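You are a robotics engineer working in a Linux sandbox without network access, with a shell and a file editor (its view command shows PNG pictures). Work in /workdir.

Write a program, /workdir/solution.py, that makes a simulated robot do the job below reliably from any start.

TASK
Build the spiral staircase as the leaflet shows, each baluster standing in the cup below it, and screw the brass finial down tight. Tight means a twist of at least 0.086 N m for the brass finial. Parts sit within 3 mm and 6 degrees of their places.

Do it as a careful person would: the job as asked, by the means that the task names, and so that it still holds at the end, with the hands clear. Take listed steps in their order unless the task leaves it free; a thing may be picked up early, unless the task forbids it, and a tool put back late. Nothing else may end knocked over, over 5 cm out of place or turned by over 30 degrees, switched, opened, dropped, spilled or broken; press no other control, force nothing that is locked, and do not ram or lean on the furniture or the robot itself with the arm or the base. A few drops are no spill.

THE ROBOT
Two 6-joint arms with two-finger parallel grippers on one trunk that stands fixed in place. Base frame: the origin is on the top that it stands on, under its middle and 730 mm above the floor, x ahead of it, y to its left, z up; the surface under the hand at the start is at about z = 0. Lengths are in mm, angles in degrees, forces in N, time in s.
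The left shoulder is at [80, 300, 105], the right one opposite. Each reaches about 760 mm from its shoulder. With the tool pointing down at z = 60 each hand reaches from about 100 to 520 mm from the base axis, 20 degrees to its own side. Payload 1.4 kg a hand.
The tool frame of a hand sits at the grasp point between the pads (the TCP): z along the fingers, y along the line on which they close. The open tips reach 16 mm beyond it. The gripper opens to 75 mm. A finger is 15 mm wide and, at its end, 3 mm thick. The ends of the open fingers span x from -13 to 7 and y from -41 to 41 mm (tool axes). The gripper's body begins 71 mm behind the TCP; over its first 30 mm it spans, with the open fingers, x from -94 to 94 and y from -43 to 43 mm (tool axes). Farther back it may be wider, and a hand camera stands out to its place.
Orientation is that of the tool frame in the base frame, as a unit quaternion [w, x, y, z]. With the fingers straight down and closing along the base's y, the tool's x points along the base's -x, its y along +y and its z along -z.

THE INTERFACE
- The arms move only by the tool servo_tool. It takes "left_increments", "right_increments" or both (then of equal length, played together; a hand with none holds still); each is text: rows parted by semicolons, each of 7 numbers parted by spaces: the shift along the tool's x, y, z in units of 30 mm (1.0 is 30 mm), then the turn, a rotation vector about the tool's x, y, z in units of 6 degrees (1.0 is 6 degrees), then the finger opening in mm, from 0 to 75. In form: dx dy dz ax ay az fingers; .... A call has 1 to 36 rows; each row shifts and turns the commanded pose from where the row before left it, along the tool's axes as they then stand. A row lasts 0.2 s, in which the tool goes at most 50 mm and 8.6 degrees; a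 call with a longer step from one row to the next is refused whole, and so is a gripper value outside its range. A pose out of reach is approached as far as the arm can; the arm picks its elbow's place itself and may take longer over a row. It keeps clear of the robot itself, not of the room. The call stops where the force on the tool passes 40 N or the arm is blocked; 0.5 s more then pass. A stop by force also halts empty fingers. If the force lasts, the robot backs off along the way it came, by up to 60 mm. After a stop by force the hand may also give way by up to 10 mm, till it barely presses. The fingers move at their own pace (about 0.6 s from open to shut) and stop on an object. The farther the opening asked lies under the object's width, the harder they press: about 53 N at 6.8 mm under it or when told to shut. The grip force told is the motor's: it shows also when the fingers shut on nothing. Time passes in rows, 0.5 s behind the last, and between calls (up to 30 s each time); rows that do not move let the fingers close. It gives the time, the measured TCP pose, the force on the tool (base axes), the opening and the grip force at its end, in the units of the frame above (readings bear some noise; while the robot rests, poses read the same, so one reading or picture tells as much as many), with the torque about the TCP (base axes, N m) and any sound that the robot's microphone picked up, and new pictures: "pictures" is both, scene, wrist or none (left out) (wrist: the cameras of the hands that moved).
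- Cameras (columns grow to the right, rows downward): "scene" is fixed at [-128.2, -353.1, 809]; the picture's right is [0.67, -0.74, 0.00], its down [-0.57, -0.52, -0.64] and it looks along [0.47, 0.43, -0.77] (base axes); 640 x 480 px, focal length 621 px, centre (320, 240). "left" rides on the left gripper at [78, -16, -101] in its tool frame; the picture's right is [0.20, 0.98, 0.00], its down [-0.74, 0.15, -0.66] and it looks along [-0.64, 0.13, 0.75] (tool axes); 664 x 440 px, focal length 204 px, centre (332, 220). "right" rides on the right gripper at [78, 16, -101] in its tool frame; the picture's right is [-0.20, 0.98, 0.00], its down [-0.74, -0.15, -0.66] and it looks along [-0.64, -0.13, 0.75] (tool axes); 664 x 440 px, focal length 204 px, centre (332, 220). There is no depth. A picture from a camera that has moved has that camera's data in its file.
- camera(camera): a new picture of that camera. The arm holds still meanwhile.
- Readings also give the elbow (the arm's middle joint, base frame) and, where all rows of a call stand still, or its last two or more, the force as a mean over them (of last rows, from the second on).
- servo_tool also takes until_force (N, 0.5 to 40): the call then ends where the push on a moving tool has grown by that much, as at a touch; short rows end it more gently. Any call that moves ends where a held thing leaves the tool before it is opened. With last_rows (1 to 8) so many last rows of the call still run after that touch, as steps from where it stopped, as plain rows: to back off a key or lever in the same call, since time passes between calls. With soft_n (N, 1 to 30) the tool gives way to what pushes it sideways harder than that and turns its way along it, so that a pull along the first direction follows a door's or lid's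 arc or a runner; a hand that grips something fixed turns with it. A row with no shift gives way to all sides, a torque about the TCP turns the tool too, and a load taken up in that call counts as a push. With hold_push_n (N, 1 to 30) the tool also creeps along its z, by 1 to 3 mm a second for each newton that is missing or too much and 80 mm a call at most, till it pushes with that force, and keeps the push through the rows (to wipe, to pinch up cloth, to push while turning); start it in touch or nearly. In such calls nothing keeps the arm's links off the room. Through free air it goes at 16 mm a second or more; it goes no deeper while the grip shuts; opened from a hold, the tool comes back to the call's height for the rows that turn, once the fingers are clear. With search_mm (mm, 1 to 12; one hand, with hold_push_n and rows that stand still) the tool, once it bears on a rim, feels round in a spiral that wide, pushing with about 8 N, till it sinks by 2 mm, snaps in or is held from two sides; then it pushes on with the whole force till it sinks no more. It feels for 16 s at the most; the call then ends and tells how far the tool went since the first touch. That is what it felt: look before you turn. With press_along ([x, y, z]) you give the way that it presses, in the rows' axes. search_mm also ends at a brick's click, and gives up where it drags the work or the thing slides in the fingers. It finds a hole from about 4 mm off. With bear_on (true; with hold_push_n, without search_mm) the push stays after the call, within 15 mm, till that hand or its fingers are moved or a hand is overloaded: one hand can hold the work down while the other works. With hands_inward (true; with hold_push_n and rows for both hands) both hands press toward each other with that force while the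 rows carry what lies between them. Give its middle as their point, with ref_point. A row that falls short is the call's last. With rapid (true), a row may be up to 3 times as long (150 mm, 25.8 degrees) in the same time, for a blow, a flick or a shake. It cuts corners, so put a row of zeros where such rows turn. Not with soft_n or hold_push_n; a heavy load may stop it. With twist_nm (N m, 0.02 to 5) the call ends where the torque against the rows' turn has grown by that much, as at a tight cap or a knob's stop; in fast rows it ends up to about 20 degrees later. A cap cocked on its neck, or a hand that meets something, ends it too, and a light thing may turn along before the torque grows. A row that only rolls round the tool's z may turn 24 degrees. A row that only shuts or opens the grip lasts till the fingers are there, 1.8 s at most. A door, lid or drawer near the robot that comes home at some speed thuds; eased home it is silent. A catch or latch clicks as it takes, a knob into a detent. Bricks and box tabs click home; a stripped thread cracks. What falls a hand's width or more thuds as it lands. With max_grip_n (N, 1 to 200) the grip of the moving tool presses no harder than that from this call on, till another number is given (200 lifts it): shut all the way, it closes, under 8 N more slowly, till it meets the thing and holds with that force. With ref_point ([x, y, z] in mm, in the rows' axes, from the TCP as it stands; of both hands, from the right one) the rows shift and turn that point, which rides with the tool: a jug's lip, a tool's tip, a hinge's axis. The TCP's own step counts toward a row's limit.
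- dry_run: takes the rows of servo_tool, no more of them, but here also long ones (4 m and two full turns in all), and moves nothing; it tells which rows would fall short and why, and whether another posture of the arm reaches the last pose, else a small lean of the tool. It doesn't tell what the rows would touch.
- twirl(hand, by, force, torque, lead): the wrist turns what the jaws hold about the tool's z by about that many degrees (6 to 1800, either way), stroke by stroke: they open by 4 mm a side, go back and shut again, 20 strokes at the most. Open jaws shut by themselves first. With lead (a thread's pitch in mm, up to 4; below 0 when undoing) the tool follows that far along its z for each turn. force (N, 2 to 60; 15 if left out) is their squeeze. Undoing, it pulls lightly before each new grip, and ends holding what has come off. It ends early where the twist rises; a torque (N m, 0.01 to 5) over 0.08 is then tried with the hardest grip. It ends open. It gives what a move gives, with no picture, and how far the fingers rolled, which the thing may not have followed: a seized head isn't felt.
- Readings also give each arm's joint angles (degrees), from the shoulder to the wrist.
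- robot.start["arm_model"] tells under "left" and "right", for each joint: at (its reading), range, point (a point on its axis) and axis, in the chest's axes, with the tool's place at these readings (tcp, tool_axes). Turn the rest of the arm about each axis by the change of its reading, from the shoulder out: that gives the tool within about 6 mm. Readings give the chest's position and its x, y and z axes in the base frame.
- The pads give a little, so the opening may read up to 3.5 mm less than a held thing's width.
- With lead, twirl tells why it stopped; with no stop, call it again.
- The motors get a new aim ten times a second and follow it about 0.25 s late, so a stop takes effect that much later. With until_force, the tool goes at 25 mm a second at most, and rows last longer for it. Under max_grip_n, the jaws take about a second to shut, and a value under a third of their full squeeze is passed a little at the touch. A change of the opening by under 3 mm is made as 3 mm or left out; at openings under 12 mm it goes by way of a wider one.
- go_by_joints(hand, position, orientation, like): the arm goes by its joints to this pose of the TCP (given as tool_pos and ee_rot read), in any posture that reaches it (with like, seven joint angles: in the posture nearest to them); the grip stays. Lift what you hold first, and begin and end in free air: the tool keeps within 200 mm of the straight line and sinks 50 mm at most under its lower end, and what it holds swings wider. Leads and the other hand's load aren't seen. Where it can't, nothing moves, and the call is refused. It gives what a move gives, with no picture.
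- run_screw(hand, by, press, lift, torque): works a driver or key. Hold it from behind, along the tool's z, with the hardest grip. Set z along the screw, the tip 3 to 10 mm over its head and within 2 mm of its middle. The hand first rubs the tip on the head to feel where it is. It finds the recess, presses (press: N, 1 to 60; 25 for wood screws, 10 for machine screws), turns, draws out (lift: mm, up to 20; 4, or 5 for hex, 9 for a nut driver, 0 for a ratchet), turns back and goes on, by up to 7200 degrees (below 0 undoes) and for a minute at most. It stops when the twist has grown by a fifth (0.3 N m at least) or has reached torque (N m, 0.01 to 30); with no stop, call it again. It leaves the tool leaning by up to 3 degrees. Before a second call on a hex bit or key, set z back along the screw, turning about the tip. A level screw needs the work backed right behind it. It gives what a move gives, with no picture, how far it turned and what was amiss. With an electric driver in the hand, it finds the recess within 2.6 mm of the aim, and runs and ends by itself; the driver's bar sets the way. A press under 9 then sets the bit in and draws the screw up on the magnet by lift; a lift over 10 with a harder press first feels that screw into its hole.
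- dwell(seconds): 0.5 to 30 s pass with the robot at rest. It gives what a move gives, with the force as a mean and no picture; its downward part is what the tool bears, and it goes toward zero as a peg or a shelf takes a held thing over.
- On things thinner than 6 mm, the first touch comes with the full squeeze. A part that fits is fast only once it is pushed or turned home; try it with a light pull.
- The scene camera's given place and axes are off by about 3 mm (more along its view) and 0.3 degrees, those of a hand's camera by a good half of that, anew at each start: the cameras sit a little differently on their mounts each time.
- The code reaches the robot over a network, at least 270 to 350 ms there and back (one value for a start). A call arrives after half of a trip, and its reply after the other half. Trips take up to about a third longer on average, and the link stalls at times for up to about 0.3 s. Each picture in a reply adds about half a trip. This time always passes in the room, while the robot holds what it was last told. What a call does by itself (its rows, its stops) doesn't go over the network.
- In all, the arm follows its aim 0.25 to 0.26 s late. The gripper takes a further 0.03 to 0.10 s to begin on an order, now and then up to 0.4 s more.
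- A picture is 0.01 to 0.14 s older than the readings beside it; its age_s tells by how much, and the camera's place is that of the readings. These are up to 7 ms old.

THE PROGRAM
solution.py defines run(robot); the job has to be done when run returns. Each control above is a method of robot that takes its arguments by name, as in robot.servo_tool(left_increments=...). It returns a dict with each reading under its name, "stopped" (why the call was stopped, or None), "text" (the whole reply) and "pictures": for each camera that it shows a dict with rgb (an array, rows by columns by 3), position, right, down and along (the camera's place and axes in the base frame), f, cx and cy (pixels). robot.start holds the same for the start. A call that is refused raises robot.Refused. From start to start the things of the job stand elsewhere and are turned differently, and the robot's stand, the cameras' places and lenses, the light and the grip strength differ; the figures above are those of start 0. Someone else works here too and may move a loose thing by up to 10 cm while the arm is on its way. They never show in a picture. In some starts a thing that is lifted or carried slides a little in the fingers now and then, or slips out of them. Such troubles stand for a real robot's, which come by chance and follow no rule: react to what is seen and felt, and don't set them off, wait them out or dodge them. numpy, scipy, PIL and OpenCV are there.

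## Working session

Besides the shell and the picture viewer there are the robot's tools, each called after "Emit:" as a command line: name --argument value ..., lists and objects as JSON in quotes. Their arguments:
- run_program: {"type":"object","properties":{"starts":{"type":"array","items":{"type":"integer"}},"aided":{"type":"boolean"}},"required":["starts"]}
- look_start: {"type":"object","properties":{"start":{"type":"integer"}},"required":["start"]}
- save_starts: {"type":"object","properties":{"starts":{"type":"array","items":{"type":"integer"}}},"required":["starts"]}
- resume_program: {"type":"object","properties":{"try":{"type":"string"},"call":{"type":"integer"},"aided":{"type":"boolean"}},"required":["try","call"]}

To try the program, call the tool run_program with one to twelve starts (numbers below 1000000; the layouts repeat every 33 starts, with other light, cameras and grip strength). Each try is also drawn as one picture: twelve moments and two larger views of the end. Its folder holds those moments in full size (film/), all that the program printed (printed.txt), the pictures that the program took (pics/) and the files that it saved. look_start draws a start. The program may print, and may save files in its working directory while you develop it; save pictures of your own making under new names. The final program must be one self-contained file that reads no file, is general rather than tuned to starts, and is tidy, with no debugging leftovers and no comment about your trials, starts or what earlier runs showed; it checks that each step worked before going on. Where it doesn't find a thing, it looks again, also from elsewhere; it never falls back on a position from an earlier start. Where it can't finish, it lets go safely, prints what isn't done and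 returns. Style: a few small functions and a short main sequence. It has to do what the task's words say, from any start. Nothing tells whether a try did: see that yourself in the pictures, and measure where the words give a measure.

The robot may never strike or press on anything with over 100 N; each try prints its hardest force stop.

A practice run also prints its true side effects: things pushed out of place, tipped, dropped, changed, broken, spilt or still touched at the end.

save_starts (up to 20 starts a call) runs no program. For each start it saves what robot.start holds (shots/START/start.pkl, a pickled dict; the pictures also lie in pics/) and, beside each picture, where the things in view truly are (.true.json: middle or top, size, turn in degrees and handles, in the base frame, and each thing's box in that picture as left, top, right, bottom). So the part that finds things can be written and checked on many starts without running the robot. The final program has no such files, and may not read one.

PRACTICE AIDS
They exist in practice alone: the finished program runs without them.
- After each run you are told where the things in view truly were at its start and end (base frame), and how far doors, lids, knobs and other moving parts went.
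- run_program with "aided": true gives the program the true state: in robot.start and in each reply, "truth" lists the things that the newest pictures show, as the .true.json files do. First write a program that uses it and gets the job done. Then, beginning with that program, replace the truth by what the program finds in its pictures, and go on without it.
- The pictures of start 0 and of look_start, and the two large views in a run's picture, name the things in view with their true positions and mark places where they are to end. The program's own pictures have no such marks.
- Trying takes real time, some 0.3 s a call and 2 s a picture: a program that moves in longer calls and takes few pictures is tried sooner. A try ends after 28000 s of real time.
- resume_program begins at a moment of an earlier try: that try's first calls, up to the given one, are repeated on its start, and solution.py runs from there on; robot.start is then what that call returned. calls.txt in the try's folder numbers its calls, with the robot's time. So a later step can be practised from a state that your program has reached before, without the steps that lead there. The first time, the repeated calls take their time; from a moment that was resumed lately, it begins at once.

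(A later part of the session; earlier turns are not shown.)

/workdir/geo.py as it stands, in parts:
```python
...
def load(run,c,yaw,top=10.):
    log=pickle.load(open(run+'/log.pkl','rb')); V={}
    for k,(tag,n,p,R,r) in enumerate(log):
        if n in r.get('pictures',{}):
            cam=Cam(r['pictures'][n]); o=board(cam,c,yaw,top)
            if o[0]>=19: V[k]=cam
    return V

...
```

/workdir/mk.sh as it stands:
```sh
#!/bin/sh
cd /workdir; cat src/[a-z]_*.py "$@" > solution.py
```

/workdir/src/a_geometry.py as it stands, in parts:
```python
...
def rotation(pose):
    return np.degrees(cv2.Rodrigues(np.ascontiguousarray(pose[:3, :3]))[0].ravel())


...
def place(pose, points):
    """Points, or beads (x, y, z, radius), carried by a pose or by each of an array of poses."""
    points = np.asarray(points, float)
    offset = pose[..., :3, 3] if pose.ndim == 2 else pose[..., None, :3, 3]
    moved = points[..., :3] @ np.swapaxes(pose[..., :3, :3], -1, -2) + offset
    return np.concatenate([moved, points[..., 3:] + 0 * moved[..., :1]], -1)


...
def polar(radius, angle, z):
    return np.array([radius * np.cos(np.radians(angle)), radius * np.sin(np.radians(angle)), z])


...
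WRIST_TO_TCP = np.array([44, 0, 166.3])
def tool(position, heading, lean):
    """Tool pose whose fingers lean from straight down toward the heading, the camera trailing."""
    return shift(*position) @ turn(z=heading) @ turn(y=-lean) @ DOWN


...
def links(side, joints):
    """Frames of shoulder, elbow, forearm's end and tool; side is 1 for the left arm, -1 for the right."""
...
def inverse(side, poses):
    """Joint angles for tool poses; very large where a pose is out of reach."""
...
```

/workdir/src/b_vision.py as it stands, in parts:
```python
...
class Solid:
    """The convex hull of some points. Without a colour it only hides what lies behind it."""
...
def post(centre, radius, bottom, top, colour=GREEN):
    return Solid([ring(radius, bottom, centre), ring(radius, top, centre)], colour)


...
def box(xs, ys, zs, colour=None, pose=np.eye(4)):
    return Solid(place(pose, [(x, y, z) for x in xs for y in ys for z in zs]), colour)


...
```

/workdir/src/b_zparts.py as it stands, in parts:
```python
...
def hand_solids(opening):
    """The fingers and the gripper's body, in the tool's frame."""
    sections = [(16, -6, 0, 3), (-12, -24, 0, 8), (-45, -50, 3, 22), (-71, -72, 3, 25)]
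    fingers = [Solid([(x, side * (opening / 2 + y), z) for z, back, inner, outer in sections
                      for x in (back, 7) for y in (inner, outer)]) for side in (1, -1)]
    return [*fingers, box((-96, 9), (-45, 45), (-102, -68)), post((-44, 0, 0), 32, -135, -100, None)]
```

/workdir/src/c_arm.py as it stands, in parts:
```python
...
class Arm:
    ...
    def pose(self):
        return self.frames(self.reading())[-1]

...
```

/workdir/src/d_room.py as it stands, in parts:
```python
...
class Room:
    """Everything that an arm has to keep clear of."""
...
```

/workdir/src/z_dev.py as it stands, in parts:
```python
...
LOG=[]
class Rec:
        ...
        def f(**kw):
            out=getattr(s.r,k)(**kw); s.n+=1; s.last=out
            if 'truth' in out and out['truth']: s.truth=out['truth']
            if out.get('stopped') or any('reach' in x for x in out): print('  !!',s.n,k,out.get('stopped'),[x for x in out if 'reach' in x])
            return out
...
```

View /workdir/tmp/a.png

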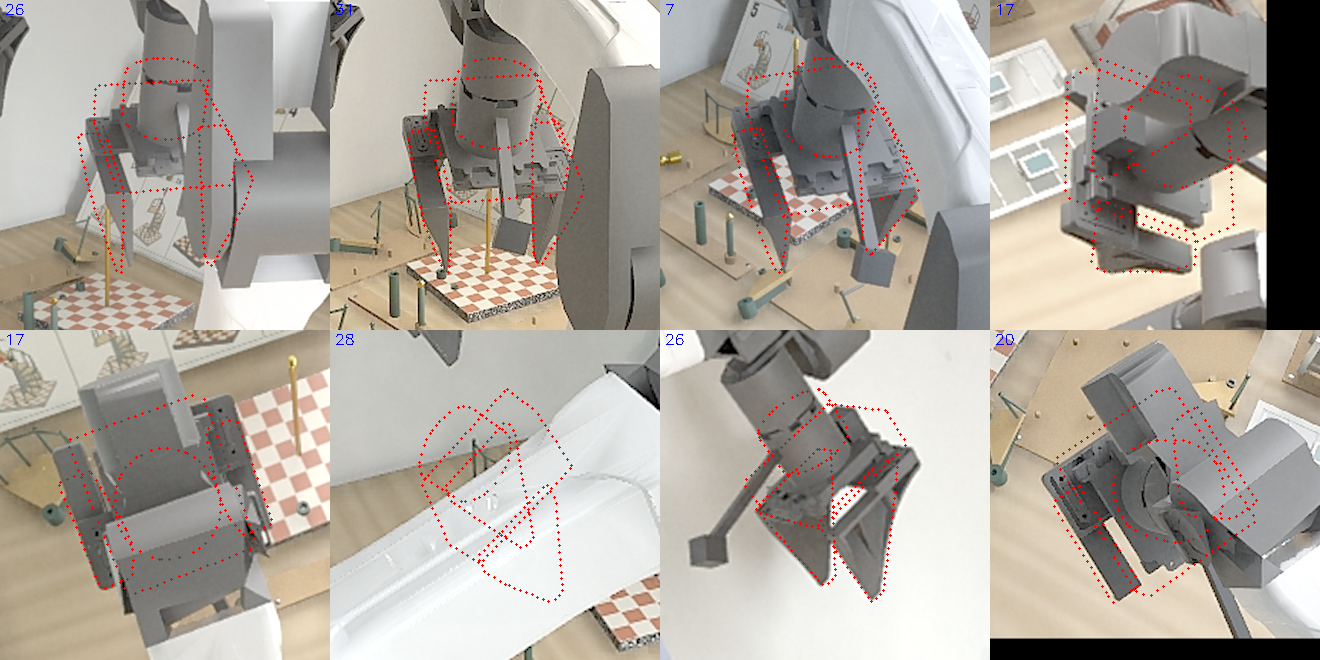

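```bash
cd /workdir; python3 - <<'E'
s=open('src/b_zparts.py').read()
s=s.replace('''    return [*fingers, box((-96, 9), (-45, 45), (-102, -68)), post((-44, 0, 0), 32, -135, -100, None)]''','''    half = max(45, opening / 2 + 26)
    body = Solid([(x, y, z) for x, front in ((-96, -58), (9, -69)) for y in (-half, half) for z in (front, -97)])
    return [*fingers, body, post((-44, 0, 0), 32, -135, -95, None)]''')
open('src/b_zparts.py','w').write(s)
E
cat > exp16.py <<'E'
def test(robot):
    room=Room(robot); first=True
    for arm in room.arms:
        for r,z,lean,head in ((170,160,10,0),(200,270,38,0),(300,60,20,0),(420,60,20,0),(420,60,50,0),(330,100,40,50),(330,100,40,-50),(200,250,70,0)):
            az=np.arange(50,125,3.)*-arm.side
            P=[arm.pose(),tool(arm.root+polar(r,0,z),head,lean)]+[tool(arm.root+polar(r,a,z),a+head,lean) for a in az]; P=np.array(P)
            text=';'.join(' '.join('%.5f'%v for v in [*s[:3,3]/30,*rotation(s)/6,20]) for s in inv(P[:-1])@P[1:])
            out=robot.dry_run(**{arm.name+'_increments':text}); LOG.append(dict(arm=arm.name,P=P,text=out['text']))
            if first: print(out['text'][:900]); first=False
E
./mk.sh exp16.py
```

```text
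(no output)
```

Emit:
run_program --starts '[26,3]' --aided true

```text
start 26: the program ran to its end; ended at 5 s after 16 calls; force stops 0; side effects: none; picture: runs/025_start26/film.png
truly, at the start (base frame, mm): tiled stair base middle [304.0, 113.0, 109.0], turned -167.0 degrees; stair tread middle [220.0, -32.0, 42.0], turned -90.0 degrees; stair tread middle [153.0, -132.0, 36.0], turned 105.0 degrees; stair tread middle [102.0, 5.0, 35.0], turned 130.0 degrees; stair tread middle [303.0, -116.0, 42.0], turned -99.0 degrees; stair tread middle [404.0, -32.0, 42.0], turned -90.0 degrees; stair tread middle [424.0, -140.0, 41.0], turned 13.0 degrees; stair tread middle [399.0, 297.0, 35.0], turned -104.0 degrees; stair landing middle [66.0, 143.0, 33.0], turned 88.0 degrees; pole sleeve middle [192.0, 120.0, 33.0], turned -90.0 degrees; newel post middle [192.0, 70.0, 39.0], turned -90.0 degrees; brass finial middle [221.0, 364.0, 9.0], turned 67.0 degrees; glazed side panel middle [383.0, -294.0, 45.0], turned -90.0 degrees; glazed side panel middle [421.0, -294.0, 45.0], turned -90.0 degrees; glazed roof panel middle [302.0, -282.0, 9.0], turned -90.0 degrees; staircase leaflet middle [570.0, 193.0, 133.0], turned -91.0 degrees
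truly, at the end (base frame, mm): tiled stair base middle [304.0, 113.0, 109.0], turned -167.0 degrees; stair tread middle [220.0, -32.0, 42.0], turned -90.0 degrees; stair tread middle [153.0, -132.0, 36.0], turned 105.0 degrees; stair tread middle [102.0, 5.0, 35.0], turned 130.0 degrees; stair tread middle [303.0, -116.0, 42.0], turned -99.0 degrees; stair tread middle [404.0, -32.0, 42.0], turned -90.0 degrees; stair tread middle [424.0, -140.0, 41.0], turned 13.0 degrees; stair tread middle [399.0, 297.0, 35.0], turned -104.0 degrees; stair landing middle [66.0, 143.0, 33.0], turned 88.0 degrees; pole sleeve middle [192.0, 120.0, 33.0], turned -90.0 degrees; newel post middle [192.0, 70.0, 39.0], turned -90.0 degrees; brass finial middle [221.0, 364.0, 9.0], turned 67.0 degrees; glazed side panel middle [383.0, -294.0, 45.0], turned -90.0 degrees; glazed side panel middle [421.0, -294.0, 45.0], turned -90.0 degrees; glazed roof panel middle [302.0, -282.0, 9.0], turned -90.0 degrees; staircase leaflet middle [570.0, 193.0, 133.0], turned -91.0 degrees
  !! 1 dry_run None ['every row is in reach']
every row is in reach
  !! 2 dry_run None ['every row is in reach']
  !! 8 dry_run None ['every row is in reach']
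  !! 9 dry_run None ['every row is in reach']
  !! 10 dry_run None ['every row is in reach']
  !! 16 dry_run None ['every row is in reach']
real s 4

start 3: the program ran to its end; ended at 5 s after 16 calls; force stops 0; side effects: none; picture: runs/025_start3/film.png
truly, at the start (base frame, mm): tiled stair base middle [386.0, 533.0, 109.0], turned -70.0 degrees; stair tread middle [270.0, 368.0, 42.0], turned -90.0 degrees; stair tread middle [73.0, 457.0, 35.0], turned 2.0 degrees; stair tread middle [134.0, 578.0, 35.0], turned 131.0 degrees; stair tread middle [275.0, 257.0, 42.0], turned -84.0 degrees; stair tread middle [454.0, 376.0, 40.0], turned 22.0 degrees; stair tread middle [454.0, 271.0, 42.0], turned -90.0 degrees; stair tread middle [182.0, 796.0, 35.0], turned 30.0 degrees; stair landing middle [415.0, 705.0, 34.0], turned -172.0 degrees; pole sleeve middle [242.0, 520.0, 33.0], turned -90.0 degrees; newel post middle [242.0, 470.0, 39.0], turned -90.0 degrees; brass finial middle [151.0, 454.0, 9.0], turned -165.0 degrees; potting bench middle [312.0, -275.0, 22.0], turned -90.0 degrees; door gable middle [435.0, -254.0, 74.0], turned 0.0 degrees; blue cactus planter middle [243.0, -231.0, 17.0], turned -87.0 degrees; cactus house footing middle [320.0, -90.0, 56.0], turned -90.0 degrees
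truly, at the end (base frame, mm): tiled stair base middle [386.0, 533.0, 109.0], turned -70.0 degrees; stair tread middle [270.0, 368.0, 42.0], turned -90.0 degrees; stair tread middle [73.0, 457.0, 35.0], turned 2.0 degrees; stair tread middle [134.0, 578.0, 35.0], turned 131.0 degrees; stair tread middle [275.0, 257.0, 42.0], turned -84.0 degrees; stair tread middle [454.0, 376.0, 40.0], turned 22.0 degrees; stair tread middle [454.0, 271.0, 42.0], turned -90.0 degrees; stair tread middle [182.0, 796.0, 35.0], turned 30.0 degrees; stair landing middle [415.0, 705.0, 34.0], turned -172.0 degrees; pole sleeve middle [242.0, 520.0, 33.0], turned -90.0 degrees; newel post middle [242.0, 470.0, 39.0], turned -90.0 degrees; brass finial middle [151.0, 454.0, 9.0], turned -165.0 degrees; potting bench middle [312.0, -275.0, 22.0], turned -90.0 degrees; door gable middle [435.0, -254.0, 74.0], turned 0.0 degrees; blue cactus planter middle [243.0, -231.0, 17.0], turned -87.0 degrees; cactus house footing middle [320.0, -90.0, 56.0], turned -90.0 degrees
  !! 1 dry_run None ['every row is in reach']
every row is in reach
  !! 2 dry_run None ['every row is in reach']
  !! 8 dry_run None ['every row is in reach']
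  !! 9 dry_run None ['every row is in reach']
  !! 10 dry_run None ['every row is in reach']
  !! 16 dry_run None ['every row is in reach']
real s 5
```

```bash
cd /workdir; cat > tmp/t.py <<'E'
exec(open('dev.py').read())
import re
for s in (26,3):
  for i,e in enumerate(pickle.load(open('runs/025_start%d/log.pkl'%s,'rb'))):
    if s==26 and i==2: print(e['text'][:700])
    rows=[int(x) for x in re.findall(r'row (\d+)',e['text'])]
    if rows:
        side=1 if e['arm']=='left' else -1; P=e['P'][rows[0]]; q=inverse(side,P); f=links(side,q)
        print(s,e['arm'],rows[0],rows[-1],len(rows),q.round(),'tcp',P[:3,3].round(),'elbow',f[1][:3,3].round(),'fore',f[2][:3,3].round(),'wrist',place(P,-WRIST_TO_TCP).round())
E
python3 tmp/t.py
```

```text
left hand would fall short: row 14, 15, 16, 17, 18, 19, 20, 21, 22, 23, 24, 25, 26 (row 14: the arm would meet the robot's body; short by 13.0 mm and 3.0 degrees; another posture of the arm reaches the last pose)
26 left 14 14 2 [ 86.  -1. 120.  41.  90.   0.] tcp [81.  1. 60.] elbow [ 61. 284. 369.] fore [ 78.  41. 301.] wrist [ 80.  16. 231.]
26 left 17 17 2 [95. 25. 89. 46. 90.  0.] tcp [  23. -118.   60.] elbow [ 49. 170. 345.] fore [ 27. -78. 301.] wrist [  25. -103.  231.]
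26 left 16 16 2 [ 92.   5. 127.  -2.  90.   0.] tcp [  45. -120.   60.] elbow [ 59. 258. 368.] fore [ 51.  36. 248.] wrist [ 49. -21. 201.]
26 left 11 11 2 [ 88.  -2. 116.  44. 124.  54.] tcp [134. -22. 100.] elbow [ 60. 288. 369.] fore [ 68.  39. 324.] wrist [ 69.  12. 256.]
26 left 15 15 2 [ 78.  -2. 116.  44.  56. -54.] tcp [ 66. -30. 100.] elbow [ 63. 288. 369.] fore [115.  45. 324.] wrist [121.  18. 256.]
26 right 14 14 2 [ 86.  -1. 120.  41.  90.   0.] tcp [81. -1. 60.] elbow [  61. -284.  369.] fore [ 78. -41. 301.] wrist [ 80. -16. 231.]
26 right 17 17 2 [95. 25. 89. 46. 90.  0.] tcp [ 23. 118.  60.] elbow [  49. -170.  345.] fore [ 27.  78. 301.] wrist [ 25. 103. 231.]
26 right 16 16 2 [ 92.   5. 127.  -2.  90.   0.] tcp [ 45. 120.  60.] elbow [  59. -258.  368.] fore [ 51. -36. 248.] wrist [ 49.  21. 201.]
26 right 15 15 2 [ 78.  -2. 116.  44.  56. -54.] tcp [ 66.  30. 100.] elbow [  63. -288.  369.] fore [115. -45. 324.] wrist [121. -18. 256.]
26 right 11 11 2 [ 88.  -2. 116.  44. 124.  54.] tcp [134.  22. 100.] elbow [  60. -288.  369.] fore [ 68. -39. 324.] wrist [ 69. -12. 256.]
3 left 14 14 2 [ 86.  -1. 120.  41.  90.   0.] tcp [81.  1. 60.] elbow [ 61. 284. 369.] fore [ 78.  41. 301.] wrist [ 80.  16. 231.]
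3 left 17 17 2 [95. 25. 89. 46. 90.  0.] tcp [  23. -118.   60.] elbow [ 49. 170. 345.] fore [ 27. -78. 301.] wrist [  25. -103.  231.]
3 left 16 16 2 [ 92.   5. 127.  -2.  90.   0.] tcp [  45. -120.   60.] elbow [ 59. 258. 368.] fore [ 51.  36. 248.] wrist [ 49. -21. 201.]
3 left 11 11 2 [ 88.  -2. 116.  44. 124.  54.] tcp [134. -22. 100.] elbow [ 60. 288. 369.] fore [ 68.  39. 324.] wrist [ 69.  12. 256.]
3 left 15 15 2 [ 78.  -2. 116.  44.  56. -54.] tcp [ 66. -30. 100.] elbow [ 63. 288. 369.] fore [115.  45. 324.] wrist [121.  18. 256.]
3 right 14 14 2 [ 86.  -1. 120.  41.  90.   0.] tcp [81. -1. 60.] elbow [  61. -284.  369.] fore [ 78. -41. 301.] wrist [ 80. -16. 231.]
3 right 17 17 2 [95. 25. 89. 46. 90.  0.] tcp [ 23. 118.  60.] elbow [  49. -170.  345.] fore [ 27.  78. 301.] wrist [ 25. 103. 231.]
3 right 16 16 2 [ 92.   5. 127.  -2.  90.   0.] tcp [ 45. 120.  60.] elbow [  59. -258.  368.] fore [ 51. -36. 248.] wrist [ 49.  21. 201.]
3 right 15 15 2 [ 78.  -2. 116.  44.  56. -54.] tcp [ 66.  30. 100.] elbow [  63. -288.  369.] fore [115. -45. 324.] wrist [121. -18. 256.]
3 right 11 11 2 [ 88.  -2. 116.  44. 124.  54.] tcp [134.  22. 100.] elbow [  60. -288.  369.] fore [ 68. -39. 324.] wrist [ 69. -12. 256.]
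```

```bash
cd /workdir && wc -l src/*.py && cat src/a_geometry.py
```

```text
  139 src/a_geometry.py
  313 src/b_vision.py
   83 src/b_zparts.py
  105 src/c_arm.py
   96 src/d_room.py
   44 src/e_find.py
   22 src/z_dev.py
  802 total
"""Builds the spiral staircase: newel post, seven treads, landing, sleeve and finial."""
from functools import cached_property, lru_cache

import cv2
import numpy as np
from numpy.linalg import inv, norm
from scipy.optimize import least_squares
from scipy.spatial import ConvexHull


class Trouble(Exception):
    """A step that cannot be finished."""


# ---------------------------------------------------------------- poses (4 x 4, mm and degrees)

def shift(x=0.0, y=0.0, z=0.0):
    pose = np.eye(4)
    pose[:3, 3] = x, y, z
    return pose


def turn(x=0.0, y=0.0, z=0.0):
    pose = np.eye(4)
    pose[:3, :3] = cv2.Rodrigues(np.radians([x, y, z]))[0]
    return pose


def rotation(pose):
    return np.degrees(cv2.Rodrigues(np.ascontiguousarray(pose[:3, :3]))[0].ravel())


def about(point, motion):
    return shift(*point) @ motion @ shift(*-np.asarray(point))


def place(pose, points):
    """Points, or beads (x, y, z, radius), carried by a pose or by each of an array of poses."""
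    points = np.asarray(points, float)
    offset = pose[..., :3, 3] if pose.ndim == 2 else pose[..., None, :3, 3]
    moved = points[..., :3] @ np.swapaxes(pose[..., :3, :3], -1, -2) + offset
    return np.concatenate([moved, points[..., 3:] + 0 * moved[..., :1]], -1)


def unit(vectors):
    return vectors / (norm(vectors, axis=-1, keepdims=True) + 1e-9)


def polar(radius, angle, z):
    return np.array([radius * np.cos(np.radians(angle)), radius * np.sin(np.radians(angle)), z])


def bearing(vector):
    return np.degrees(np.arctan2(vector[1], vector[0]))


def wrap(angle):
    return (angle + 180) % 360 - 180


def between(start, end, step=10.0, angle=4.0):
    """Poses along the straight way from start (left out) to end."""
    move, spin = end[:3, 3] - start[:3, 3], rotation(inv(start) @ end)
    count = int(np.ceil(max(norm(move) / step, norm(spin) / angle, 1e-6)))
    return [shift(*move * i / count) @ start @ turn(*spin * i / count) for i in range(1, count + 1)]


def from_reading(position, quaternion):
    w, axis = quaternion[0], np.array(quaternion[1:])
    return shift(*position) @ turn(*unit(axis) * np.degrees(2 * np.arctan2(norm(axis), w)))


def quaternion_of(pose):
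    spin = rotation(pose)
    half = np.radians(norm(spin)) / 2
    return [float(v) for v in (np.cos(half), *unit(spin) * np.sin(half))]


# ---------------------------------------------------------------- kinematics

DOWN = np.diag([-1.0, 1, -1, 1])
LOWEST = np.array([-148, -88, 2, -88, 2, -118.0])
HIGHEST = np.array([173, 118, 175, 88, 178, 118.0])
WRIST_TO_TCP = np.array([44, 0, 166.3])


def tool(position, heading, lean):
    """Tool pose whose fingers lean from straight down toward the heading, the camera trailing."""
    return shift(*position) @ turn(z=heading) @ turn(y=-lean) @ DOWN


def joint_turns(axis, angles):
    a, b = (axis + 1) % 3, (axis + 2) % 3
    poses = np.zeros(np.shape(angles) + (4, 4)) + np.eye(4)
    cos, sin = np.cos(np.radians(angles)), np.sin(np.radians(angles))
    poses[..., a, a], poses[..., a, b], poses[..., b, a], poses[..., b, b] = cos, -sin, sin, cos
    return poses


def links(side, joints):
    """Frames of shoulder, elbow, forearm's end and tool; side is 1 for the left arm, -1 for the right."""
    q = np.moveaxis(np.asarray(joints, float), -1, 0)
    shoulder = shift(60, 300 * side, 105) @ joint_turns(2, -side * q[0]) @ shift(x=20)
    elbow = shoulder @ joint_turns(1, q[1]) @ shift(z=264)
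    forearm = elbow @ joint_turns(1, q[2] - 90) @ shift(245, 0, 60)
    wrist = forearm @ joint_turns(1, q[3] - 90) @ shift(z=-74) @ joint_turns(0, side * (q[4] - 90))
    return shoulder, elbow, forearm, wrist @ joint_turns(2, side * q[5]) @ DOWN @ shift(*WRIST_TO_TCP)


def forward(side, joints):
    return links(side, joints)[-1]


def inverse(side, poses):
    """Joint angles for tool poses; very large where a pose is out of reach."""
    poses = np.asarray(poses)
    wrist = poses[..., :3, 3] - poses[..., :3, :3] @ WRIST_TO_TCP - [60, 300 * side, 105]
    azimuth = np.degrees(np.arctan2(wrist[..., 1], wrist[..., 0]))
    local = joint_turns(2, -azimuth) @ poses @ DOWN
    pitch = np.arctan2(local[..., 0, 2], local[..., 2, 2])
    swing = np.arcsin(np.clip(-local[..., 1, 2], -1, 1))
    roll = np.arctan2(local[..., 1, 0], local[..., 1, 1])
    x = np.hypot(wrist[..., 0], wrist[..., 1]) - 20 + 74 * np.sin(pitch)
    z = wrist[..., 2] + 74 * np.cos(pitch)
    forearm = np.hypot(245, 60)
    cos = (x * x + z * z - 264 ** 2 - forearm ** 2) / (2 * 264 * forearm)
    bend = np.arccos(np.clip(cos, -1, 1))
    q2 = np.degrees(np.arctan2(x, z) - np.arctan2(forearm * np.sin(bend), 264 + forearm * cos))
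    q3 = np.degrees(bend + np.arctan2(60, 245))
    joints = np.stack([-side * azimuth, q2, q3, np.degrees(pitch) + 180 - q2 - q3,
                       90 + side * np.degrees(swing), side * np.degrees(roll)], -1)
    return np.where(np.abs(cos)[..., None] < 0.985, joints, 999.0)


def slack(joints):
    """Degrees left to the nearest joint limit."""
    return np.minimum(joints - LOWEST, HIGHEST - joints).min(-1)
```

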